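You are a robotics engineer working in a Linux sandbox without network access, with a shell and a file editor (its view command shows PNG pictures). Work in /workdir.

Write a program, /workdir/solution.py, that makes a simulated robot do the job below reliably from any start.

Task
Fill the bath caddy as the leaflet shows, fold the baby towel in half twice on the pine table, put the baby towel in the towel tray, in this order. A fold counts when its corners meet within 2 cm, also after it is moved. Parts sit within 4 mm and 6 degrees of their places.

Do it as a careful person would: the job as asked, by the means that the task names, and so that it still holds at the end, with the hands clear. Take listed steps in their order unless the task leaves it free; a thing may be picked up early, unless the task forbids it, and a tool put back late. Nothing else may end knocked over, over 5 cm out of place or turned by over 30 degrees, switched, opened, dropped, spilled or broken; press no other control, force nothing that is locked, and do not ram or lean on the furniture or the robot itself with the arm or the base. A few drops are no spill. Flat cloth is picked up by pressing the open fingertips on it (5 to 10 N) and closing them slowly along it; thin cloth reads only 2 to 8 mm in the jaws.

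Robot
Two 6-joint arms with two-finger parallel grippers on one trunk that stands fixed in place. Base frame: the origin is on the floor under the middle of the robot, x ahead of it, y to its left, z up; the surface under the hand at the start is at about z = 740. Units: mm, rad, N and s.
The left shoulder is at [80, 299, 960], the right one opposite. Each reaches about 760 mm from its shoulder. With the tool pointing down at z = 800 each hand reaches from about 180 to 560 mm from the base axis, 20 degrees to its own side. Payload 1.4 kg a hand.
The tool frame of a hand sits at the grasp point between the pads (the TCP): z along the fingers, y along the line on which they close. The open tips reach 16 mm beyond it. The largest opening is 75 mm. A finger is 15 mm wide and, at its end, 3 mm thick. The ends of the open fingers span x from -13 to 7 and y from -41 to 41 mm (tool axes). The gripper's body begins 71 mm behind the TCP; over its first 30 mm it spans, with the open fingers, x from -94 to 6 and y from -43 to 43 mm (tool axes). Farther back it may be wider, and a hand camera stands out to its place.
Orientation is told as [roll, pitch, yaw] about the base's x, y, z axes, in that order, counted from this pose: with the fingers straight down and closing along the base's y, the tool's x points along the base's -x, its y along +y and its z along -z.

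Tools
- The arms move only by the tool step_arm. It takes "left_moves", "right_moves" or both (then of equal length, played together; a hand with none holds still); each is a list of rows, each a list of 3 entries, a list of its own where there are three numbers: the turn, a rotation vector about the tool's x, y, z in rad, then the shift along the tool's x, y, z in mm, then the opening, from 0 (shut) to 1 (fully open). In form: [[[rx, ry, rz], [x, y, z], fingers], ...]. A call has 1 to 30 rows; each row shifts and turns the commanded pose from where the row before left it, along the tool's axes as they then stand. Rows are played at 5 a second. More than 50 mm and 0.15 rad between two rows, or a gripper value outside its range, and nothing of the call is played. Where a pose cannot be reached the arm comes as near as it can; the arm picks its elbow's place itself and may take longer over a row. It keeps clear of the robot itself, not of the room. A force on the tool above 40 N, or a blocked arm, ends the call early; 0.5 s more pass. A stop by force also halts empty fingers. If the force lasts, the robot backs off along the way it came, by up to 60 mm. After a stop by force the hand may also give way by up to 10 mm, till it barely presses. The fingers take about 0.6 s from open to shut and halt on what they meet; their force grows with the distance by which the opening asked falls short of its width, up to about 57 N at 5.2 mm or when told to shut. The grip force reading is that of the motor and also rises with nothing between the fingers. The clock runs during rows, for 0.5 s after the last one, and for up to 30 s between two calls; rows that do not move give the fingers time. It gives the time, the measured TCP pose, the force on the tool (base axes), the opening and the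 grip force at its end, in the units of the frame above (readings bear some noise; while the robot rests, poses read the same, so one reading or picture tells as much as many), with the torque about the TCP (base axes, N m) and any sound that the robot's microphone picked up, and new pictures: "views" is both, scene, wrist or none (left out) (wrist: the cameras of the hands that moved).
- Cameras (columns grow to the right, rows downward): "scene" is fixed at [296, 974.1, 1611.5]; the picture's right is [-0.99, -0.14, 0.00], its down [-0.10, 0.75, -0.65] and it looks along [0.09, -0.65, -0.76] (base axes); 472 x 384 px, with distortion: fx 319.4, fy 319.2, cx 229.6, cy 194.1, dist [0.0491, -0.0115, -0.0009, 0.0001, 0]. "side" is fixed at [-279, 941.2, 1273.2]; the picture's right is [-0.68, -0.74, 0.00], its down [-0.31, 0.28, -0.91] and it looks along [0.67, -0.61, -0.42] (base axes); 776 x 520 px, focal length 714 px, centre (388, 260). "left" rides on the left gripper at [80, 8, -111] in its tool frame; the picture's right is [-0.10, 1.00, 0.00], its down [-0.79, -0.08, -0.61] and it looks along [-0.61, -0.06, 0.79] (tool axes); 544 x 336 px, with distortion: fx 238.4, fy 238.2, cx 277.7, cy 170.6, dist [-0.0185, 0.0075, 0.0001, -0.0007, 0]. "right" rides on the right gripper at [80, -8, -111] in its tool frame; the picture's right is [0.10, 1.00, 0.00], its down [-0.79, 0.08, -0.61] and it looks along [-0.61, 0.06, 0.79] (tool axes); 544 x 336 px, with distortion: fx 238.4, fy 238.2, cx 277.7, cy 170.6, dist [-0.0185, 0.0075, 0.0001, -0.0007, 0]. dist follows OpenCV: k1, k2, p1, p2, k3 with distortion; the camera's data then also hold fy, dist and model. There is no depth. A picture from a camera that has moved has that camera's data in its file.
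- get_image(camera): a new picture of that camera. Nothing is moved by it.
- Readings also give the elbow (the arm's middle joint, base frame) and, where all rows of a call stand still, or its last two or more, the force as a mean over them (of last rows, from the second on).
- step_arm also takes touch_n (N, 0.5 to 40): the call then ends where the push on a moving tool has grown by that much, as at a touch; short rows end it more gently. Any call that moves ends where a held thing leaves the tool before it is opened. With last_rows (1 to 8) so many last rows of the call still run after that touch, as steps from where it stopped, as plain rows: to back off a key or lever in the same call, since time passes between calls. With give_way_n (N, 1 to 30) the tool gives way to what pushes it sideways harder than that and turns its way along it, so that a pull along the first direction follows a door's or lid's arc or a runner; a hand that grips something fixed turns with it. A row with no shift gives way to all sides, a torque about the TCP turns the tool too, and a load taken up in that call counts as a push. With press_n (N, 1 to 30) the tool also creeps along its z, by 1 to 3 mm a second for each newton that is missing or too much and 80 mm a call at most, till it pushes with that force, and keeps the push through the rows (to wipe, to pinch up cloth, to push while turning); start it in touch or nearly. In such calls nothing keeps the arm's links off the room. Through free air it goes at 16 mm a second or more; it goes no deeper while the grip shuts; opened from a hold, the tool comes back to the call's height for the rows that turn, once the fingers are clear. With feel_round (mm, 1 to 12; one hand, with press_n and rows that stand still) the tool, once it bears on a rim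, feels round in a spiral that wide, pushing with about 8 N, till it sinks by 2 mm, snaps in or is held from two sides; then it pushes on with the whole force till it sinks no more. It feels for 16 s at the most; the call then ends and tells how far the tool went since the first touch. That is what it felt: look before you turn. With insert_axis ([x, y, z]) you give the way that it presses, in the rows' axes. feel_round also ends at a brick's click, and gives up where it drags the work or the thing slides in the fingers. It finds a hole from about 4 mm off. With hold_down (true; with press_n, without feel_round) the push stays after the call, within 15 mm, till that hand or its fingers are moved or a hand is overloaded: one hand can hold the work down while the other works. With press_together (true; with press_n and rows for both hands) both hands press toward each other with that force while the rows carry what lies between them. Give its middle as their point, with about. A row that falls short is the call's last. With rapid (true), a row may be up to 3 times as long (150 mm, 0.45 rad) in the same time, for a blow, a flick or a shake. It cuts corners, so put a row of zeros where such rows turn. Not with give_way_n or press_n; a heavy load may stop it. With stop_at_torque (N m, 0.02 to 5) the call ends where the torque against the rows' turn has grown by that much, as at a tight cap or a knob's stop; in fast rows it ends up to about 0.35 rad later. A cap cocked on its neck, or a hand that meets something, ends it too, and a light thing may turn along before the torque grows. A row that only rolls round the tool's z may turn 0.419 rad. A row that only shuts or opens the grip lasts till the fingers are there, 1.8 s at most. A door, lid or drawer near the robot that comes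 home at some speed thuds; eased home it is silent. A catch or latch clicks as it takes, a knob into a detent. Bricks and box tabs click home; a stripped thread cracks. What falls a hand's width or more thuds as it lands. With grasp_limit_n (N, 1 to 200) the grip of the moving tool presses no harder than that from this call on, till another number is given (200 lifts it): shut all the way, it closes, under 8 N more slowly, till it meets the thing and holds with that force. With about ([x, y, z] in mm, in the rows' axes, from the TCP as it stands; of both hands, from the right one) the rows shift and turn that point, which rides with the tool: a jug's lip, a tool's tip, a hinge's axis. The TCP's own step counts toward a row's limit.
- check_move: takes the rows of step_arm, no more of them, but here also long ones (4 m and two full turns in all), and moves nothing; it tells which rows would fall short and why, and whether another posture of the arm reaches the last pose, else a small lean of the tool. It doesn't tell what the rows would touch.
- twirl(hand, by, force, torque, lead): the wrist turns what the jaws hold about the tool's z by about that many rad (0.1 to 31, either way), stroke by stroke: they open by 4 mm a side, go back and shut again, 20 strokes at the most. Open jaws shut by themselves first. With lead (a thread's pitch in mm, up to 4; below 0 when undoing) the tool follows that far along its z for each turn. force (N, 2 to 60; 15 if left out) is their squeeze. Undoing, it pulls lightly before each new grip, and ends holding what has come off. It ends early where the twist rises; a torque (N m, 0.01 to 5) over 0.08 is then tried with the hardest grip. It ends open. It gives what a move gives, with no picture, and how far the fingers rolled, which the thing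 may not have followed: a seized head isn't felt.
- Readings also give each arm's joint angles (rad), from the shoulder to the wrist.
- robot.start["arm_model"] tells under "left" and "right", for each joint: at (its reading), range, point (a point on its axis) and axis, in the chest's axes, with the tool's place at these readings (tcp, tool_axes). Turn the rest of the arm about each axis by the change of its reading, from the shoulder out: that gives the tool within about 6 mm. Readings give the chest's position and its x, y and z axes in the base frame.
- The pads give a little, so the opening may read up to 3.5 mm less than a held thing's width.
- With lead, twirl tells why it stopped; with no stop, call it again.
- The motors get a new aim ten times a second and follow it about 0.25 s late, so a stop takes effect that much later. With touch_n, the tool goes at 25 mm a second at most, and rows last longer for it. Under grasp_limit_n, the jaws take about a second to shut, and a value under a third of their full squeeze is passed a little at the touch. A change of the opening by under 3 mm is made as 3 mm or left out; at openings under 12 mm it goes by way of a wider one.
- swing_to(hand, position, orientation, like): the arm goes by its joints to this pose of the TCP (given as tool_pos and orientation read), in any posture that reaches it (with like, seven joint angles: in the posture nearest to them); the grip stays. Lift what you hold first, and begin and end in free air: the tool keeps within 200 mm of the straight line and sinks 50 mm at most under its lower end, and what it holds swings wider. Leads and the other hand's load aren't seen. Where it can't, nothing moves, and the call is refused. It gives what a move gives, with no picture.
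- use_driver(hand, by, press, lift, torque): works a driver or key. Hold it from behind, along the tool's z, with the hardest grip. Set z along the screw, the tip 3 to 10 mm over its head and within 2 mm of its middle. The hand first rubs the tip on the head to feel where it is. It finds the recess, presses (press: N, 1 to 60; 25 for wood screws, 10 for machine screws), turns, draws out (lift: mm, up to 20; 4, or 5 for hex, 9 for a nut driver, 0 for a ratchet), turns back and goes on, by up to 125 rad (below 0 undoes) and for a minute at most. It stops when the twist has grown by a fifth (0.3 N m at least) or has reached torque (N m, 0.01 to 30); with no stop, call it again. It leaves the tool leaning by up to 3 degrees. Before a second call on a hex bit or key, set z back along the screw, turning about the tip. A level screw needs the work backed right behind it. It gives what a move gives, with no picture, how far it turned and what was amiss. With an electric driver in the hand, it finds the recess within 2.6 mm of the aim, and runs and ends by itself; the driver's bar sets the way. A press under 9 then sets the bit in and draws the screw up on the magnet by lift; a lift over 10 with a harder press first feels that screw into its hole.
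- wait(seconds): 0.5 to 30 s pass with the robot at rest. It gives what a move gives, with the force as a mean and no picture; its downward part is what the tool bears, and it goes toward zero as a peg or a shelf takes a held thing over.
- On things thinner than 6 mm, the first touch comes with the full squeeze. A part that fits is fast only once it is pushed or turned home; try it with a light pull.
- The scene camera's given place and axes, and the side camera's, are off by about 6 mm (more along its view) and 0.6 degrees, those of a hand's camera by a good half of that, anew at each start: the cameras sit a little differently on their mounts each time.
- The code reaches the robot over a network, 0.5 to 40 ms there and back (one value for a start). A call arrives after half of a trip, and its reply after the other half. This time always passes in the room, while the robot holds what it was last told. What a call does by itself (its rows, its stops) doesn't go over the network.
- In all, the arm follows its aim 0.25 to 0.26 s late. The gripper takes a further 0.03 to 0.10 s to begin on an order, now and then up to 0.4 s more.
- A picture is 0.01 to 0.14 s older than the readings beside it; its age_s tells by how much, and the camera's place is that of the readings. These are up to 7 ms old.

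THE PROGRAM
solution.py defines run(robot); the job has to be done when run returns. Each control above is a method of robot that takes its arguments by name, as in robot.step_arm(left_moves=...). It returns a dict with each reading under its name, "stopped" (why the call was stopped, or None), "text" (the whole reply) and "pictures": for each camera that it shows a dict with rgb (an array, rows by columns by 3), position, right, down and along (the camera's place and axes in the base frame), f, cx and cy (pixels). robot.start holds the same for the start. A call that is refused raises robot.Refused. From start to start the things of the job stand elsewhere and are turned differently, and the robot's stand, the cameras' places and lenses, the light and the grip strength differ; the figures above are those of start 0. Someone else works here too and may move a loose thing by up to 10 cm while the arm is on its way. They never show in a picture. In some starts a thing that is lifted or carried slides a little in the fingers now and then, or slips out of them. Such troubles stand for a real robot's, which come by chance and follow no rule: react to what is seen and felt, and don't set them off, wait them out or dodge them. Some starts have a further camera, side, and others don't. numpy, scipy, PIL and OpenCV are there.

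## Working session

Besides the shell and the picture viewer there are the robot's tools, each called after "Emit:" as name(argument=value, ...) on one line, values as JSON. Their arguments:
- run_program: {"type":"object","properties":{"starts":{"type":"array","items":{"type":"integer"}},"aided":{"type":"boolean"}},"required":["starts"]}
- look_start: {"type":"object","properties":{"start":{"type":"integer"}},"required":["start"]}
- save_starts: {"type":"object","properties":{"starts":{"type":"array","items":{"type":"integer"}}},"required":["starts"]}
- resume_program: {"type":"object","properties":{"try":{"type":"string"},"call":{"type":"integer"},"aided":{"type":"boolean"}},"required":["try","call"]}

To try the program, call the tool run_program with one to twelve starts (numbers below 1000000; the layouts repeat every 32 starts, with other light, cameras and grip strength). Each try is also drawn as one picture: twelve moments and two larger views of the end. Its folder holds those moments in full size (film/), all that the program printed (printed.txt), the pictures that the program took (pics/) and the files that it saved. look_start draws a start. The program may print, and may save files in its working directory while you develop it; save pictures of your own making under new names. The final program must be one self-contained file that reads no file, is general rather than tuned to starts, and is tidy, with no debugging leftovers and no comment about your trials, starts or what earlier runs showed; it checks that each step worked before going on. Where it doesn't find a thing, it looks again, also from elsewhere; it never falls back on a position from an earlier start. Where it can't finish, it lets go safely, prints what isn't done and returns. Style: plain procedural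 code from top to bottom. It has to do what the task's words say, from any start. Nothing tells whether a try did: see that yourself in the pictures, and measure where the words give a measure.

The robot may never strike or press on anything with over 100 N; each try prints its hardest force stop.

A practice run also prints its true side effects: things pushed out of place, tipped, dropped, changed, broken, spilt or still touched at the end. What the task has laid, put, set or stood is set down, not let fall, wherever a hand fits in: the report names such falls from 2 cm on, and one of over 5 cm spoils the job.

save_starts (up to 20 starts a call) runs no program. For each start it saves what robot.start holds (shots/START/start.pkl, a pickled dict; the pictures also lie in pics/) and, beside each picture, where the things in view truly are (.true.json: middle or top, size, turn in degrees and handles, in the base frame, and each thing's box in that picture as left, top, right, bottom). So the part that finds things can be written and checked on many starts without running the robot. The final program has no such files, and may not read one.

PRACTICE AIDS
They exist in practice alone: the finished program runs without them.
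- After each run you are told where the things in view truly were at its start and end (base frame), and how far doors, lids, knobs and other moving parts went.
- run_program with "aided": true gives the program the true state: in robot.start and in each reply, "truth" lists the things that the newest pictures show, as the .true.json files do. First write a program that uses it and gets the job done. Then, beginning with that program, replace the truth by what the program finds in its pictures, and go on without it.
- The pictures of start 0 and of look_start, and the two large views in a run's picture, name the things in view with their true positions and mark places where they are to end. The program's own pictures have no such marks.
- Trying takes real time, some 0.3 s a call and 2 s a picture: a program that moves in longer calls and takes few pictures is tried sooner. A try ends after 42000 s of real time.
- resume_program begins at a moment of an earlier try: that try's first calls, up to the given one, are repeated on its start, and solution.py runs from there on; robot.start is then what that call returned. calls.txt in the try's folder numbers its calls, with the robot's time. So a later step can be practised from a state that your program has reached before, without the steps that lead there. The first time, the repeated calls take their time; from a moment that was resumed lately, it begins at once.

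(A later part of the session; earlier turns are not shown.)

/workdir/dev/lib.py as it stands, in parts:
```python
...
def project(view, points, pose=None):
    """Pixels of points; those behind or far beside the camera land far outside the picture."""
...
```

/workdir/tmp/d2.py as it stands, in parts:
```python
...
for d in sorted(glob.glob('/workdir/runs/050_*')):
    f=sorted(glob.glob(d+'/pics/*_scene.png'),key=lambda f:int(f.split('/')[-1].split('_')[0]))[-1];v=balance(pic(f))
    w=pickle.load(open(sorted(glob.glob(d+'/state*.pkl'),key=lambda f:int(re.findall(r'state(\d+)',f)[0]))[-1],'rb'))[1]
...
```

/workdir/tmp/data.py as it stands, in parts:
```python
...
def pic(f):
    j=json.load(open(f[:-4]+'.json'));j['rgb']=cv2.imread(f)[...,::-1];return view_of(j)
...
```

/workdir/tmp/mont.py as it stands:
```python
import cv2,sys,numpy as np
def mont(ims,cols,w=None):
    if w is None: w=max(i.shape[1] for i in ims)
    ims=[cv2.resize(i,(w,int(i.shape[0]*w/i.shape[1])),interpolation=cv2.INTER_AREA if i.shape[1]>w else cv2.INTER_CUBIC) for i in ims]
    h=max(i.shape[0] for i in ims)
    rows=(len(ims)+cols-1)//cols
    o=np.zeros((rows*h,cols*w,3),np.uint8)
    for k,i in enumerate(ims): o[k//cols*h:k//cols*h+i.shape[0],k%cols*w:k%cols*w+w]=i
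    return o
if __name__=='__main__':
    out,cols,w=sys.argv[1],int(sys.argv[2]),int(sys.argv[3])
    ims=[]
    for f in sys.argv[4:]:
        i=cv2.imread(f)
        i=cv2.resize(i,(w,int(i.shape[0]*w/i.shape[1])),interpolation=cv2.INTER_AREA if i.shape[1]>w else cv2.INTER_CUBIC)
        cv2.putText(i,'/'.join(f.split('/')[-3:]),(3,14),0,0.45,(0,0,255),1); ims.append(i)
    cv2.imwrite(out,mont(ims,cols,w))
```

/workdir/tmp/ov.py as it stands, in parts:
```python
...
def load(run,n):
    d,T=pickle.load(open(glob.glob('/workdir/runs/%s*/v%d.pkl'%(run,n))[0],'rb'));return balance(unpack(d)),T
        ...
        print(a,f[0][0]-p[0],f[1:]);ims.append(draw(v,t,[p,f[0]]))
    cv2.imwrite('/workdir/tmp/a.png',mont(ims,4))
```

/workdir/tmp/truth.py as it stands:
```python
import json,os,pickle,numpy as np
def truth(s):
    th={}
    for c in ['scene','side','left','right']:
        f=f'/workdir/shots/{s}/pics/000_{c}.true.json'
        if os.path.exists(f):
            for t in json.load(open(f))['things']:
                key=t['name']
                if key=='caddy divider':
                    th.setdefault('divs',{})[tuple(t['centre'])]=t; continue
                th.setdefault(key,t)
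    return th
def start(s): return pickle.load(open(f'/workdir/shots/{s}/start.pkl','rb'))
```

```bash
cd /workdir && for s in 12 20 26; do echo == $s; sed 's/array//g;s/np.float64//g;s/  */ /g' runs/053_start$s/log.txt | cut -c1-180 | grep -v "sky\|TRAY " | head -40; done
```

```text
== 12
SNAP flat 56 [191 228 743 193 -31 743 529 -6 743 529 219 743] 771.0 0.97
 BOX 76 [365.3 101.4] 1.8 [357.9 260.3]
 EDGE 76 [189.2 97.4] yaw 0.9 half 127.4 moved [2.8 1.7] true [(0, 4, 131), (1, 2, -128)]
REGAIN 81 left None [ 6.5 70.4 42.1 -121.5 18.7 10.2]
REGAIN 82 right None [ 9.6 100. 83.3 -167. -17.8 15. ]
 EDGE 87 [188.8 99. ] yaw 0.8 half 127.0 moved [-0.4 1.6] true [(0, 4, 129), (1, 2, -130)]
 GRIP 91 False [('l', 0.0, ([-40.5, 2.8, 1.1]), 'push 30', ([-43.5, 4.2]), ([10. , -4.9])), ('r', 0.0, ([-37.3, -4.8, 4.2]), 'push 32', ([-33.9, 23.8]), ([ 9.4, 29.6]))]
SNAP grip 92 [172 229 743 179 -30 743 516 -24 743 509 235 743] 750.0 1.0
REGAIN 97 left None [ 54. -288.3 -3.6 70.9 12.5 -17.1]
REGAIN 103 right None [ -23.3 -146.4 -68.1 150.8 3.1 39.6]
 BOX 115 [341.2 105.8] 2.9 [342.5 264.3]
 EDGE 115 [179. 100.2] yaw 2.2 half 127.5 moved [9. 2.5] true [(0, -7, 128), (1, 0, -128)]
REGAIN 120 left None [ -43.1 191.6 47.4 -225.6 44.8 -40.2]
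REGAIN 121 right None [ 29.9 154.5 104.4 -256.6 -23.2 42.1]
 EDGE 126 [172.3 100. ] yaw 4.1 half 129.0 moved [-6.7 0. ] true [(0, 4, 128), (1, 3, -128)]
REGAIN 127 left None [ -60.6 331.7 -3.2 -339.9 39.5 -80.5]
REGAIN 128 right None [ 29.8 125.4 419.5 -860.9 5.4 125.6]
 GRIP 133 False [('l', 0.0, ([-16.2, 14.3, 99.7]), 'push 45', ([-63.3, 31.6]), ([ 7.7, 30.1])), ('r', 0.0, ([-10.4, -13.6, 94.7]), 'push 38', ([-33.4, 61.1]), ([ 4.6, 64.8]))]
SNAP grip 134 [167 228 743 184 -28 743 514 -20 743 503 239 743] 747.0 1.0
f(**kw);return s.last
 ~^^^^^^
 ~~~~~~~~~~~~^^
Refused: row 3 steps farther than a row can; nothing moved

== 20
SNAP flat 54 [ 309 48 743 305 -212 743 641 -196 743 647 30 743] 770.0 0.96
 BOX 78 [484. -83.] 0.0 [360. 262.]
 EDGE 78 [305.2 -81.4] yaw -1.0 half 127.7 moved [1.2 1.6] true [(0, 2, 129), (1, 2, -131)]
 EDGE 88 [307. -83.1] yaw -1.3 half 127.9 moved [ 1.8 -1.6] true [(0, -1, 131), (1, 1, -129)]
 GRIP 91 True [('l', 2.2, ([ 5.1, -6.6, 4.6]), 'push 0', ([ 9.6, -15.1]), ([ 9.6, -15.1])), ('r', 2.5, ([4.8, 0.7, 2.1]), 'push 0', ([10.3, 14.7]), ([10.3, 14.7]))]
SNAP grip 92 [ 320 38 746 313 -203 741 606 -231 743 631 28 743] 758.0 0.93
 lane 0
 CARRY 93 [('l', 2.2, ([ 5.8, -2.7, 0.2]), ([ -0.3, -14.9])), ('r', 2.5, ([5. , 1. , 1.6]), ([ 0.3, 14.9]))]
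SNAP carry 94 [ 252 42 902 246 -202 899 478 -225 743 487 34 743] 911.0 0.73
 EDGE 98 [483.7 -97.8] yaw -1.8 half 126.4 moved [-5.5 10.8] true [(2, 2, 127), (3, 1, -132)]
 CARRY 99 [('l', 2.2, ([ 1.4, -4.8, 1.5]), ([ 4.5, -15.1])), ('r', 2.5, ([2.7, 2.8, 0.1]), ([ 0.5, 14.9]))]
SNAP carry 100 [ 476 35 761 470 -203 757 481 -226 743 489 34 743] 769.0 0.49
SNAP fold1 104 [ 489 36 750 488 -209 763 481 -226 743 489 34 743] 763.0 0.5
REL fold1 [ 0 2 7 17] z [10 23 3 3] max 18
 BOX 121 [407. -95.8] 0.9 [174.2 266.4]
 EDGE 121 [ 408.7 -222.2] yaw 0.8 half 78.5 moved [6.8 0.4] true [(1, 12, -80), (2, -5, -72)]
 EDGE 129 [ 407.5 -223.3] yaw -1.1 half 78.5 moved [-1.1 1.2] true [(1, 16, -80), (2, -1, -74)]
 GRIP 132 True [('r', 4.0, ([-1.5, 2.4, 3.5]), 'push 0', ([ 0.5, 24.7]), ([ 0.5, 24.7]))]
SNAP grip 133 [ 488 29 750 487 -215 763 472 -230 743 489 27 743] 766.0 0.48
 CARRY 134 [('r', 4.0, ([ 0.2, 4.4, -0.1]), ([-0., 0.]))]
SNAP carry 135 [ 488 29 750 497 -77 850 479 -114 853 489 27 743] 870.0 0.31
 EDGE 137 [404.7 28.2] yaw 0.9 half 84.4 moved [19.6 -7.6] true [(0, 0, 83), (3, 2, 84)]
 CARRY 138 [('r', 4.0, ([1. , 0.9, 0.1]), ([5. , 0.1]))]
SNAP carry 139 [488 32 750 491 23 758 466 16 785 489 30 743] 806.0 0.25
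SNAP fold2 143 [488 32 749 498 23 747 475 25 762 489 30 743] 783.0 0.26
REL fold2 [ -1 2 9 -7 -14 -5] z [ 9 7 22 3] max 23
 BOX 163 [407. -33.] 0.0 [182. 138.]
 EDGE 163 [405.3 -99. ] yaw 0.0 half 88.1 moved [3. 1.7] true []
 EDGE 171 [409.3 -98.1] yaw -0.4 half 88.1 moved [ 0.8 -4. ] true []
 GRIP 174 True [('r', 7.5, ([-0.5, 7.1, 2.5]), 'push 0', ([ 0.2, 29.6]), ([ 0.2, 29.6]))]
SNAP grip 175 [491 20 749 500 11 747 480 11 762 491 17 743] 784.0 0.25
 CARRY 176 [('r', 7.3, ([1. , 4.4, 1.5]), ([ 0.2, 29.6]))]
SNAP carry 177 [497 -4 749 506 -13 747 486 -11 762 498 -6 743] 784.0 0.25
 CARRY 178 [('r', 7.0, ([-3.4, -2.3, -2.8]), ([-5.5, 30.6]))]
SNAP carry 179 [ 527 -192 749 539 -197 747 520 -203 761 529 -194 743] 814.0 0.23
 CARRY 180 [('r', 6.8, ([-4.4, 10.6, 5.6]), ([30.1, 16.4]))]
SNAP carry 181 [ 599 -311 754 612 -320 753 599 -327 766 601 -314 747] 812.0 0.24
SNAP tray 185 [ 599 -309 754 610 -317 752 599 -323 768 600 -312 747] 779.0 0.26
REL tray [ -1 3 10 -5 -1 -11] z [14 12 28 7] max 14
tray');in_tray('end')
== 26
SNAP flat 54 [246 236 743 260 -23 743 594 17 743 584 243 743] 770.0 0.95
 BOX 74 [426.7 114.4] 2.6 [362.2 263.2]
 EDGE 74 [248.6 106.5] yaw 2.3 half 126.8 moved [2.8 0.1] true [(0, 3, 130), (1, 6, -130)]
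 EDGE 83 [250.6 107.6] yaw 2.2 half 128.6 moved [2. 1.] true [(0, 0, 129), (1, 4, -131)]
 GRIP 86 True [('l', 2.4, ([ 2.8, 3.6, -0. ]), 'push 0', ([10.2, -4.6]), ([10.2, -4.6])), ('r', 2.4, ([5.5, 7.6, 2.7]), 'push 0', ([ 8.9, 25.1]), ([ 8.9, 25.1]))]
SNAP grip 87 [254 236 744 269 -9 754 585 -5 743 569 250 743] 757.0 0.95
 lane -24
 CARRY 88 [('l', 2.4, ([4.8, 0.4, 1.7]), ([ 0.6, -14.9])), ('r', 2.4, ([ 0.8, 0.4, -0.2]), ([-0.7, 19.9]))]
SNAP carry 89 [238 206 902 248 -40 910 491 -28 743 468 230 743] 918.0 0.73
 EDGE 93 [478.8 98.7] yaw 4.4 half 126.3 moved [-8.1 -6.6] true [(2, -2, 127), (3, 1, -132)]
 CARRY 94 [('l', 2.4, ([ 2. , -2.7, 0.1]), ([ 1.1, -14.9])), ('r', 2.4, ([-1.7, -1.5, 0.6]), ([ 3.4, 20.2]))]
SNAP carry 95 [459 233 759 478 -10 769 491 -28 743 468 230 743] 775.0 0.51
SNAP fold1 99 [474 233 750 495 -17 754 491 -28 743 469 230 743] 754.0 0.52
REL fold1 [ 5 3 4 11] z [10 14 3 3] max 12
 BOX 116 [396.4 93.7] 3.8 [177.2 264. ]
 EDGE 116 [406.9 -33.7] yaw 6.7 half 84.4 moved [ 4.2 -2. ] true [(1, 6, -89), (2, -4, -84)]
 EDGE 124 [414.1 -32.6] yaw 3.8 half 84.6 moved [ 0.3 -7.3] true [(1, 10, -82), (2, 0, -77)]
 GRIP 127 True [('l', 3.7, ([ 0.6, -4.5, 3.4]), 'push 0', ([32.3, 26.4]), ([32.3, 26.4]))]
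SNAP grip 128 [474 223 750 493 -27 753 485 -37 743 469 220 743] 765.0 0.51
 CARRY 129 [('l', 3.7, ([-1.2, 2.6, -4.7]), ([-0., 0.]))]
SNAP carry 130 [474 223 750 461 46 838 456 44 846 469 220 743] 871.0 0.33
 EDGE 132 [391.3 216.1] yaw 3.5 half 84.4 moved [21.4 -6.4] true [(0, -2, 83), (3, 1, 78)]
 CARRY 133 [('l', 3.7, ([-3.5, 0. , -1.9]), ([-0., 0.]))]
SNAP carry 134 [476 226 750 455 228 757 442 189 793 470 223 743] 810.0 0.27
SNAP fold2 138 [476 226 749 461 229 755 446 217 769 470 223 743] 781.0 0.28
REL fold2 [ 6 3 -9 6 -24 -6] z [ 9 15 29 3] max 31
 BOX 158 [389. 154.4] 5.0 [178.7 141.6]
 EDGE 158 [395.3 86.6] yaw 5.4 half 85.2 moved [ 2.6 -0.4] true []
 EDGE 166 [400. 88.1] yaw 4.6 half 85.2 moved [ 1.1 -4.8] true []
 GRIP 169 True [('r', 8.2, ([1.7, 5.9, 2. ]), 'push 0', ([ 2.6, 29.8]), ([ 2.6, 29.8]))]
SNAP grip 170 [479 216 749 465 218 755 452 208 767 474 213 743] 780.0 0.26
 CARRY 171 [('r', 8.2, ([4.2, 3.3, 4.1]), ([-2.3, 29.5]))]
SNAP carry 172 [489 194 749 475 198 755 462 188 768 484 192 743] 783.0 0.26
 CARRY 173 [('r', 7.8, ([-0.8, 1.6, -3.3]), ([15.2, 25.3]))]
SNAP carry 174 [662 -98 749 652 -87 754 641 -92 766 656 -97 743] 800.0 0.25
 CARRY 175 [('r', 7.8, ([23.2, 28.8, 19.4]), ([10.2, 17. ]))]
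SNAP carry 176 [ 607 -209 749 598 -198 754 587 -203 765 601 -208 743] 802.0 0.25
SNAP tray 180 [ 603 -217 749 594 -206 754 583 -218 764 597 -216 743] 769.0 0.28
REL tray [ 6 -1 -3 10 -14 -2] z [ 9 14 24 3] max 20
tray');in_tray('end')
```

```bash
cd /workdir && cat > tmp/sn.py <<'E'
# sn.py RUN first last cols [zoom] : crops of the side/scene snaps round the towel
from data import *
from mont import mont
import re
d=glob.glob('/workdir/runs/%s*'%sys.argv[1])[0];log=[l for l in open(d+'/log.txt') if l.startswith('SNAP') and 'unseen' not in l][int(sys.argv[2]):int(sys.argv[3]) or None]
fs=sorted(f for f in glob.glob(d+'/pics/*.png') if ('side' in f or 'scene' in f) and '/000_' not in f)
calls=[l.split() for l in open(d+'/calls.txt')];ims=[]
tm={int(c[0]):float(c[1]) for c in calls if c[0].isdigit()}
print(json.load(open(fs[-1][:-4]+'.json')).keys(),len(fs),len(log))
E
python3 tmp/sn.py 053_start26 0 0; ls runs/053_start26/pics | grep -v "left\|right\|json" | tr '\n' ' '; ls runs/053_start12/pics | grep -v "left\|right\|json" | tr '\n' ' '; ls runs/053_start20/pics | grep -v "left\|right\|json" | tr '\n' ' '; ls runs/053_start26/film
```

```text
dict_keys(['position', 'right', 'down', 'along', 'f', 'cx', 'cy', 'fy', 'dist', 'model', 'age_s']) 16 14
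000_scene.png 000_side.png 064_scene.png 065_side.png 105_side.png 108_side.png 114_side.png 119_side.png 153_side.png 155_side.png 160_side.png 164_side.png 199_side.png 202_side.png 204_side.png 206_side.png 210_side.png 211_scene.png 000_scene.png 000_side.png 067_scene.png 068_side.png 111_side.png 159_side.png 000_scene.png 000_side.png 066_scene.png 067_side.png 113_side.png 115_side.png 122_side.png 127_side.png 160_side.png 163_side.png 167_side.png 171_side.png 207_side.png 209_side.png 211_side.png 213_side.png 217_side.png 218_scene.png 00_0s.png
01_17s.png
02_39s.png
03_60s.png
04_80s.png
05_101s.png
06_121s.png
07_144s.png
08_170s.png
09_201s.png
10_237s.png
11_261s.png
```

```bash
cd /workdir && cat > tmp/sn.py <<'E'
# sn.py RUN first last [cols] : crops of the side snaps round the towel (indices of SNAP lines)
from data import *
from mont import mont
ims=[]
for arg in sys.argv[1:]:
    run,idx=arg.split(':');d=glob.glob('/workdir/runs/%s'%run)[0];log=[l for l in open(d+'/log.txt') if l.startswith('SNAP') and 'unseen' not in l]
    fs=sorted(f for f in glob.glob(d+'/pics/*_side.png') if '/000_' not in f) or sorted(f for f in glob.glob(d+'/pics/*_scene.png') if '/000_' not in f)[1:]
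    if open(d+'/log.txt').read().startswith('resumed'): fs=fs[len(fs)-len(log):]
    for i in map(int,idx.split(',')):
        l=log[i];c=np.array(l[l.index('[')+1:l.index(']')].split(),float).reshape(4,3);v=pic(fs[i%len(log)]);m=project(v,c.mean(0)+[-40,-30,30])[0];z=3 if 'side' in fs[0] else 5
        im=cv2.resize(cv2.getRectSubPix(v.rgb[...,::-1].copy(),(int(660/z),int(480/z)),(float(m[0]),float(m[1]))),(495,360),interpolation=cv2.INTER_CUBIC)
        cv2.putText(im,run[-2:]+' '+' '.join(l.split()[1:3]),(5,15),0,.5,(0,0,255));ims.append(im)
cv2.imwrite('/workdir/tmp/a.png',mont(ims,min(3,len(ims))))
E
python3 tmp/sn.py 053_start26:6,7,8,11,12 053_start12:1
```

```text
(no output)
```

View /workdir/tmp/a.png

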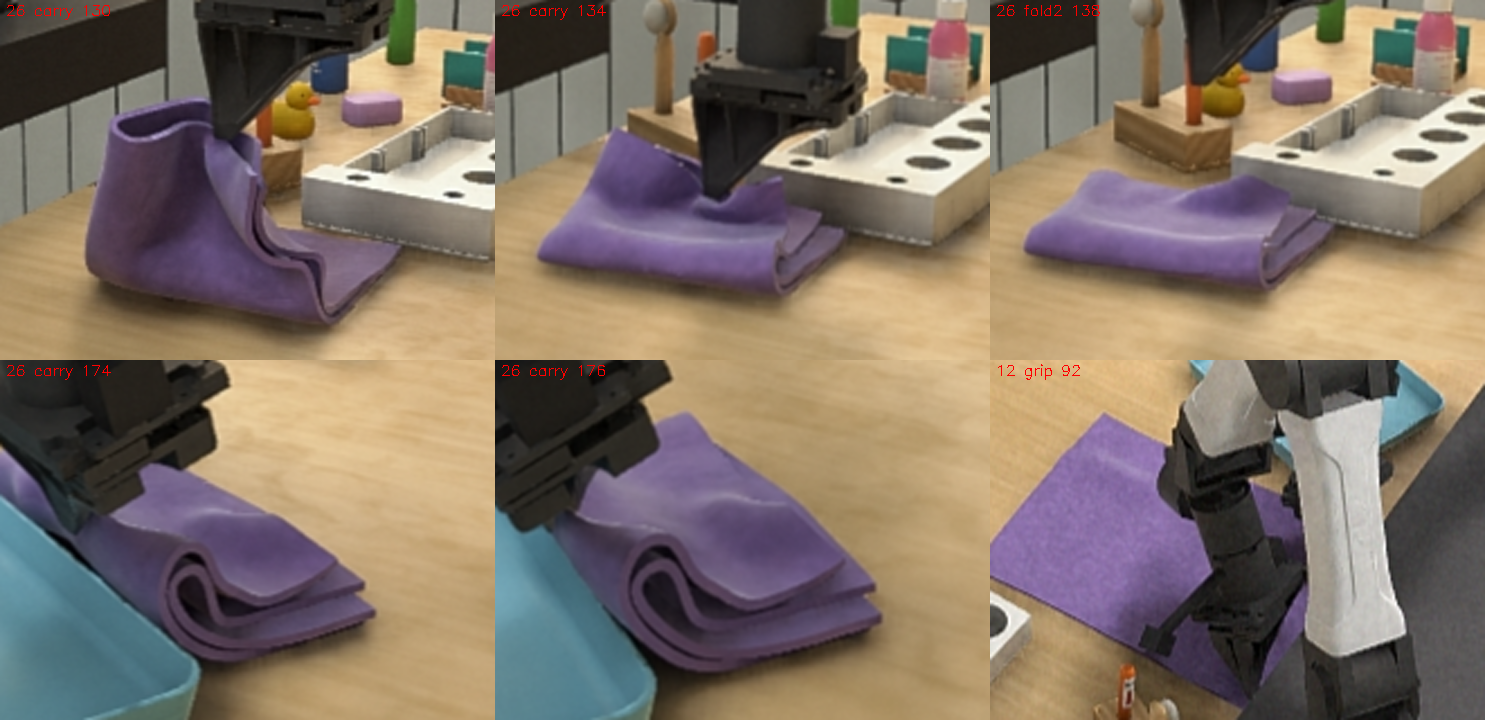

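```bash
cd /workdir && wc -l src/*.py dev/*.py
```

```text
    21 src/p0_head.py
   334 src/p1_arm.py
    29 src/p1b_solids.py
   270 src/p2_cam.py
   164 src/p3_see.py
   151 src/p4_things.py
   213 src/p5_plan.py
   420 src/p6_caddy.py
   284 src/p7_towel.py
    27 dev/arm0.py
    97 dev/cadfit.py
    20 dev/cam0.py
   226 dev/cloth.py
    40 dev/common.py
    30 dev/errfit.py
    39 dev/kin.py
  1886 dev/lib.py
    91 dev/spy.py
    75 dev/spyt.py
    26 dev/t_cal.py
    33 dev/t_err.py
    43 dev/t_err2.py
    34 dev/t_err3.py
    36 dev/tail_geo.py
    14 dev/tail_l.py
    19 dev/tail_nudge.py
    11 dev/tail_t.py
    15 dev/tail_x.py
  4648 total
```

```bash
cd /workdir && cat src/p7_towel.py
```

```text
# ---------------------------------------------------------- seeing the towel
# An edge's frame lies at its middle, with x into the cloth.

TOWEL_LENGTH, TOWEL_WIDTH = 338.0, 260.0
TRAY_SOLID = (0, 0, 116, 96, 18, 0, 30)


def patch_box(views, colour, height):
    """The frame and the size of the least rectangle round the largest patch of a colour on a level, or None."""
    centre = np.array([450.0, -50.0])
    charts = [from_above(view, colour_map(view, colour), centre, (800, 1200), TABLE + height, 2.0) for view in views]
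    share = sum(chart * seen for chart, seen in charts) / (sum(seen for _, seen in charts) + 0.01)
    rims = cv2.findContours(cv2.morphologyEx(np.uint8(share > 0.4), cv2.MORPH_OPEN, np.ones((3, 3))), cv2.RETR_EXTERNAL, cv2.CHAIN_APPROX_NONE)[0]
    rims = [rim for rim in rims if cv2.contourArea(rim) > 2000]
    if not rims:
        return None
    rim = max(rims, key=cv2.contourArea)
    R = rot_z(wrap(np.radians(cv2.minAreaRect(rim)[2]), np.pi / 2))
    points = (centre + 2 * rim[:, 0] - np.array(share.shape[::-1]) + 1) @ R[:2, :2]
    return (R @ np.r_[(points.min(0) + points.max(0)) / 2, TABLE], R), np.ptp(points, axis=0) + 2


def edge_of(frame, size, quarter, height):
    """An edge of a rectangle and its half length: the near, right, far or left one for quarter 0 to 3."""
    R = frame[1] @ rot_z(quarter * np.pi / 2)
    return (frame[0] - R[:, 0] * size[quarter % 2] / 2 + height * UP, R), size[1 - quarter % 2] / 2


def cloth_ends(view, spots, outward, search, screens):
    """How far out from each spot the picture shows the cloth to end, and where it shows that plainly."""
    offsets = np.arange(-search - 6, search + 6.01, 0.5)
    points = spots[:, None] + offsets[:, None] * outward
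    pixels = project(view, points).reshape(*points.shape[:2], 2)
    seen = in_sight(view, pixels) & ~screened(view.p, points.reshape(-1, 3), screens).reshape(points.shape[:2])
    cloth, unseen = np.cumsum(sample(colour_map(view, "purple"), pixels), 1), np.cumsum(~seen, 1)
    drop = (2 * cloth[:, 12:-12] - cloth[:, :-24] - cloth[:, 24:]) / 12 * (unseen[:, 24:] == unseen[:, :-24])
    return offsets[12 + drop.argmax(1)], drop.max(1) > 0.6


def see_edge(views, edge, half, screens, search=35):
    """An edge of the towel and its half length, as pictures show it and the two edges beside it; None if they don't."""
    for reach in (search, 12):
        lines = [(np.array([[0, y, 0] for y in np.linspace(15 - half, half - 15, 24)]), np.array([-1, 0, 0]))]
        lines += [(np.array([[x, side * half, 0] for x in range(15, 100, 7)]), np.array([0, side, 0])) for side in (1, -1)]
        rows = []
        for (spots, outward), view in product(lines, views):
            found, plain = cloth_ends(view, placed(spots, edge), edge[1] @ outward, reach, screens)
            rows += [[*outward[:2], abs(outward[1]), np.cross(spot, outward)[2] * 1e-3, gap] for spot, gap in zip(spots[plain], found[plain])]
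        rows = np.reshape(rows, (-1, 5))
        if (rows[:, 2] == 0).sum() < 6 or (rows[:, 2] == 1).sum() < 4:
            return None
        step = robust_step(rows[:, :4], -rows[:, 4], reach / 6, np.diag(1 / np.square([40, 40, 5, 100])), np.zeros(4))[0]
        edge, half = compose(edge, (np.r_[step[:2], 0], rot_z(step[3] * 1e-3))), half + step[2]
    return edge, half


def view_table(arm, world, point):
    """A picture of the table ahead from above a point."""
    lean = np.interp(np.linalg.norm(point[:2] - shoulder(arm)[:2]), [260, 390, 450, 510], [-0.08, 0.14, 0.28, 0.48])
    R = rot_z(heading(arm, point)) @ rot_y(-lean) @ tool_axes(-heading(arm, point))
    follow((arm, travel(arm, world, (np.r_[point[:2], 990], R))), rest=2)
    return look(arm)


def see_towel(arms, world, height):
    """Pictures of the towel from both hands, and the frame and size of its outline."""
    views = []
    for places in ([(250, 270), (250, -160)], [(390, 200), (390, -90)], [(300, 420), (330, -330)]):
        views += [view_table(arm, world, np.array(place, float)) for arm, place in zip(arms, places)]
        box = patch_box(views, "purple", height)
        if box and len(views) > 2:
            return views, *box
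    raise Trouble("the towel was not found")


def see_tray(arm, world):
    """Find the tray; its frame has x along its long sides."""
    views = []
    for place in [(330, -250), (400, -330), (400, -150), (270, -400), (480, -280)]:
        views.append(view_table(arm, world, np.array(place, float)))
        box = patch_box(views, "sky", 28)
        if box and np.abs(np.sort(box[1])[::-1] - np.multiply(TRAY_SOLID[2:4], 2)).max() < 14:
            (p, R), size = box
            world.stands["tray"] = ((p, rot_z(wrap(yaw_of(R) + (size[0] < size[1]) * np.pi / 2, np.pi))), [TRAY_SOLID])
            return world.stands["tray"][0]
    raise Trouble("the towel tray was not found")


# --------------------------------------------------------- handling the towel
# An edge is taken between one finger on the cloth and one on the table beside it.
# The hand is placed by a point of its own, most often the pinch between the tips.

PINCH = np.array([1.0, 0.0, 12.0])
TILTS = np.arange(-0.7, 0.71, 0.05)


def cloth_pose(arm, solids, point, inward, scoop, splay, scoops=TILTS, opening=None):
    """The tool's pose for a pinch at a point, with the jaws closing along inward, and how awkward it is. The tips tilt
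    inward by one of scoops, best by scoop, and toward the other hand as nearly by splay as reach and solids allow.
    With an opening, the inner tip is over the point and the lower one on the table."""
    across = np.cross(UP, inward)
    sense = np.sign(across[0] if abs(across[0]) > 0.7 else -arm.side * across[1])
    upright, spheres = tool_axes(np.arctan2(sense * across[1], sense * across[0])), hand_spheres(opening) if opening else PALM
    best = Record(cost=np.inf)
    for dislike, ahead, aside in sorted((16 * (ahead - scoop) ** 2 + 9 * (aside + arm.side * splay) ** 2, ahead, aside)
                                        for ahead in scoops for aside in TILTS):
        if dislike > best.cost:
            break
        R = rot(np.cross(ahead * inward + aside * across, UP)) @ upright
        p = point - R @ PINCH
        if opening:
            tips = [R @ [1, side * (opening / 2 + 1.5), 16] for side in (-sense, sense)]
            p = np.r_[(point - tips[0])[:2], TABLE + 1 - min(tips[0][2], tips[1][2])]
        q = motors_for(arm, p, R)
        if slack(q) > 0.06:
            body = arm_spheres(arm, q, spheres)
            gap = min(clearance(body, solids), lowest(body[-len(PALM) - 3:]) - TABLE - 15)
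            cost = dislike + (max(1.05 - elbow_bend(arm, q), 0) / 0.3) ** 2 + max(4 - gap, 0) ** 2
            best = Record(cost=cost, pose=(p, R)) if cost < best.cost else best
    if np.isinf(best.cost):
        raise Trouble("the towel is out of reach")
    return best


def beside(world, arm, pose):
    """The solids in the way of one arm while the other holds a pose, if any."""
    spheres = [] if pose is None else arm_spheres(arm, motors_for(arm, *pose), PALM) + [0, 0, 0, 10]
    return gather(bodies(world) + [((np.array([x, y, z]), np.eye(3)), [(0, 0, r, r, r, -r, r)]) for x, y, z, r in spheres])


def glide(arms, paths, step=18.0, **options):
    """Take each arm's pinch straight through the poses of its path, all arms in step."""
    ways, postures = [[tool_pose(arm), *path] for arm, path in zip(arms, paths)], [[] for _ in arms]
    for k in range(1, len(ways[0])):
        count = max(len(line(arm, way[k - 1], way[k], step, PINCH)) for arm, way in zip(arms, ways))
        for arm, way, run in zip(arms, ways, postures):
            run += line(arm, way[k - 1], way[k], step, PINCH, count)
    return follow(*zip(arms, postures), **options)


def set_jaws(arms, opening):
    """Go to an opening at once. A halt because the cloth moves in the jaws does no harm."""
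    for _ in range(2):
        try:
            return play([(arm, [arm.command] * 2, [opening / 75] * 2) for arm in arms], grasp_limit_n=200)
        except Trouble as trouble:
            print("While working the jaws: %s" % trouble)


def edge_poses(arm, solids, point, inward, grip):
    """The poses in which the hand presses on the cloth inside a point of its edge. Where the hand has
    no room for that, the inner finger first pushes the edge inward."""
    def pose_at(push, scoops):
        return cloth_pose(arm, solids, point + (grip.bite + push) * inward, inward, grip.scoop, grip.splay, scoops, grip.opening)

    push = min(range(0, 61, 5), key=lambda push: pose_at(push, [grip.scoop]).cost + push / 10)
    first = np.arcsin(pose_at(0, TILTS[TILTS < grip.scoop + 0.01]).pose[1][:, 2] @ inward) if push else grip.scoop
    return [pose_at(push * share, [first + (grip.scoop - first) * share]).pose for share in np.linspace(0, 1, 4)]


def lifted(pose, height):
    return pose[0] + height * UP, pose[1]


def hover_over(arms, world, poses, grip):
    """Bring the open hands over poses; two hands come from the sides."""
    for arm, (p, R) in list(zip(arms, poses))[::-1]:
        arm.grip = grip.opening / 75
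        wide = lifted((p + [10, 50 * arm.side, 0], R), 140) if len(arms) > 1 else lifted((p, R), 70)
        follow((arm, travel(arm, world, wide)), rest=2)
    if len(arms) > 1:
        glide(arms, [[lifted(pose, 130), lifted(pose, 70)] for pose in poses], step=25, rest=2)


def grip_edge(arms, paths, grip):
    """Press on the cloth along the paths and shut the jaws. Tells whether all hands hold its layers."""
    glide(arms, [[lifted(path[0], 10)] for path in paths], step=10, learn=0.6)
    pressed = [[(p - grip.depth * (UP + 0.3 * rot_z(heading(arm, p))[:, 0]), R) for p, R in path] for arm, path in zip(arms, paths)]
    glide(arms, pressed, step=6, learn=0)
    set_jaws(arms, 0)
    return all(arm.width > grip.least for arm in arms)


def release(arms, opening):
    """Let the cloth go and rise from it."""
    set_jaws(arms, opening)
    glide(arms, [[lifted(tool_pose(arm), 30)] for arm in arms], step=10, learn=0)
    glide(arms, [[lifted(tool_pose(arm), 50)] for arm in arms], step=25, learn=0)


def carry(arms, world, grip, frame, knots, apart=0.0):
    """Take the held edge through knots (x, y, height, scoop) of a frame whose x points into the cloth as it lay."""
    paths, level = [], (np.r_[frame[0][:2], TABLE], frame[1])
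    for arm in arms:
        paths.append([cloth_pose(arm, beside(world, arms[0], paths[0][k] if paths else None),
                                 placed(np.array([x, y + arm.side * apart / 2, height]), level), frame[1][:, 0], scoop, grip.splay).pose
                      for k, (x, y, height, scoop) in enumerate(knots)])
    glide(arms, paths, learn=0)
    if any(arm.width < 0.6 * grip.least for arm in arms):
        raise Trouble("the towel slipped out of the fingers")


# ---------------------------------------------------------- folding the towel

SINGLE = Record(opening=36.0, bite=24.0, scoop=0.1, splay=0.15, depth=9.0, least=1.2)
DOUBLE = Record(opening=44.0, bite=33.0, scoop=0.25, splay=0.0, depth=9.0, least=3.5)
FOURFOLD = Record(opening=50.0, bite=28.0, scoop=0.3, splay=0.0, depth=9.0, least=6.0)
HANDS_APART = TOWEL_WIDTH - 38
STAGGER = 11.0


def take_edge(arms, world, quarter, height, grip, apart=0.0):
    """Find an edge of the towel, look at it from close by and grip it. Gives its frame."""
    for attempt in range(4):
        views, frame, size = see_towel(world.arms, world, height)
        found = see_edge(views, *edge_of(frame, size, quarter, height), obstacles(world))
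        for arm in world.arms:
            if arm not in arms:
                view_table(arm, world, shoulder(arm) + [190, 60 * arm.side, 0])

        def paths(edge):
            found = []
            for arm in arms:
                solids = beside(world, arms[0], found[0][-1] if found else None)
                found.append(edge_poses(arm, solids, edge[0] + arm.side * apart / 2 * edge[1][:, 1], edge[1][:, 0], grip))
            return found

        if found:
            hover_over(arms, world, [path[0] for path in paths(found[0])], grip)
            close = see_edge([look(arm) for arm in arms], *found, obstacles(world), 20)
            if close and np.linalg.norm(close[0][0] - found[0][0]) < 15:
                if grip_edge(arms, paths(close[0]), grip):
                    return close[0]
                release(arms, grip.opening)
    raise Trouble("the towel's edge could not be gripped")


def free_lane(world, fold):
    """How far to the side of a fold line's frame the folded towel has most room, also for a finger at its right."""
    solids = obstacles(world)
    rims = [(np.array([[x, y, 5, 0] for x in range(first, last, 10)], float), wanted)
            for first, last, y, wanted in [(-40, 180, 130 + STAGGER, 14), (-40, 180, -130, 10), (65, 100, -130, 36)]]

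    def crowding(shift):
        gaps = [wanted - clearance(np.c_[placed(rim[:, :3] + [0, shift, 0], fold), rim[:, 3]], solids) for rim, wanted in rims]
        return np.square(np.maximum(gaps, 0)) @ [1, 1, 0.25] + 0.02 * shift ** 2
    return min(range(-40, 41, 2), key=crowding)


def fold_away(arms, world):
    """The first fold: both hands take the near edge, draw the towel flat and lay that edge on the far one."""
    p, R = take_edge(arms, world, 0, 3, SINGLE, HANDS_APART)
    held = np.mean([placed(placed(PINCH, tool_pose(arm)), invert((p, R)))[0] for arm in arms])
    fold = np.clip(p[0], 297, 320) + HANDS_APART / 2 * abs(R[1, 0]) - p[0]
    lane = free_lane(world, (np.r_[(p + fold * R[:, 0])[:2], TABLE], R))
    carry(arms, world, SINGLE, (p, R), [(held, 0, 20, 0.05), (fold - 65, lane / 2, 25, 0), (fold - 65, lane, 166, 0)], HANDS_APART)
    guess = p + R @ [fold + TOWEL_LENGTH / 2, lane, 0], R @ rot_z(np.pi)
    found = see_edge([look(arm) for arm in arms], guess, TOWEL_WIDTH / 2, obstacles(world), 45)
    p, R = found[0] if found else guess
    carry(arms, world, SINGLE, (p, R @ rot_z(np.pi)), [(x, STAGGER, height, 0) for x, height in ((-169, 158), (-50, 46), (-12, 24))], HANDS_APART)
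    release(arms, 24)


def fold_aside(arm, world):
    """The second fold: one hand takes the middle of the right edge and lays it on the left one."""
    p, R = take_edge([arm], world, 1, 7, DOUBLE)
    carry([arm], world, DOUBLE, (p, R), [(10, 0, 12, 0.25), (65, 0, 65, 0), (125, 0, 118, 0)])
    guess = p + R[:, 0] * (TOWEL_WIDTH + STAGGER), R @ rot_z(np.pi)
    found = see_edge([look(arm)], guess, TOWEL_LENGTH / 4, obstacles(world), 30)
    p, R = found[0] if found else guess
    carry([arm], world, DOUBLE, (p, R @ rot_z(np.pi)), [(x - STAGGER, 0, height, 0) for x, height in ((-65, 72), (-14, 36))])
    release([arm], 26)


def put_in_tray(arm, world):
    """Take the folded towel by its back and draw it, low, over the rim into the tray."""
    tray = see_tray(arm, world)
    p, R = take_edge([arm], world, 1, 14, FOURFOLD)
    carry([arm], world, FOURFOLD, (p, R), [(-15, 0, 18, 0.3)])
    carry([arm], world, FOURFOLD, (tray[0], tray[1] @ rot_z(np.pi / 2)), [(135, 0, 40, 0.3), (100, 0, 50, 0.3)])
    carry([arm], world, FOURFOLD, (tray[0], tray[1] @ rot_z(np.pi / 2)), [(30, 0, 50, 0.3), (-25, 0, 45, 0.3), (-62, 0, 24, 0.2)])
    release([arm], arm.width + 22)
```

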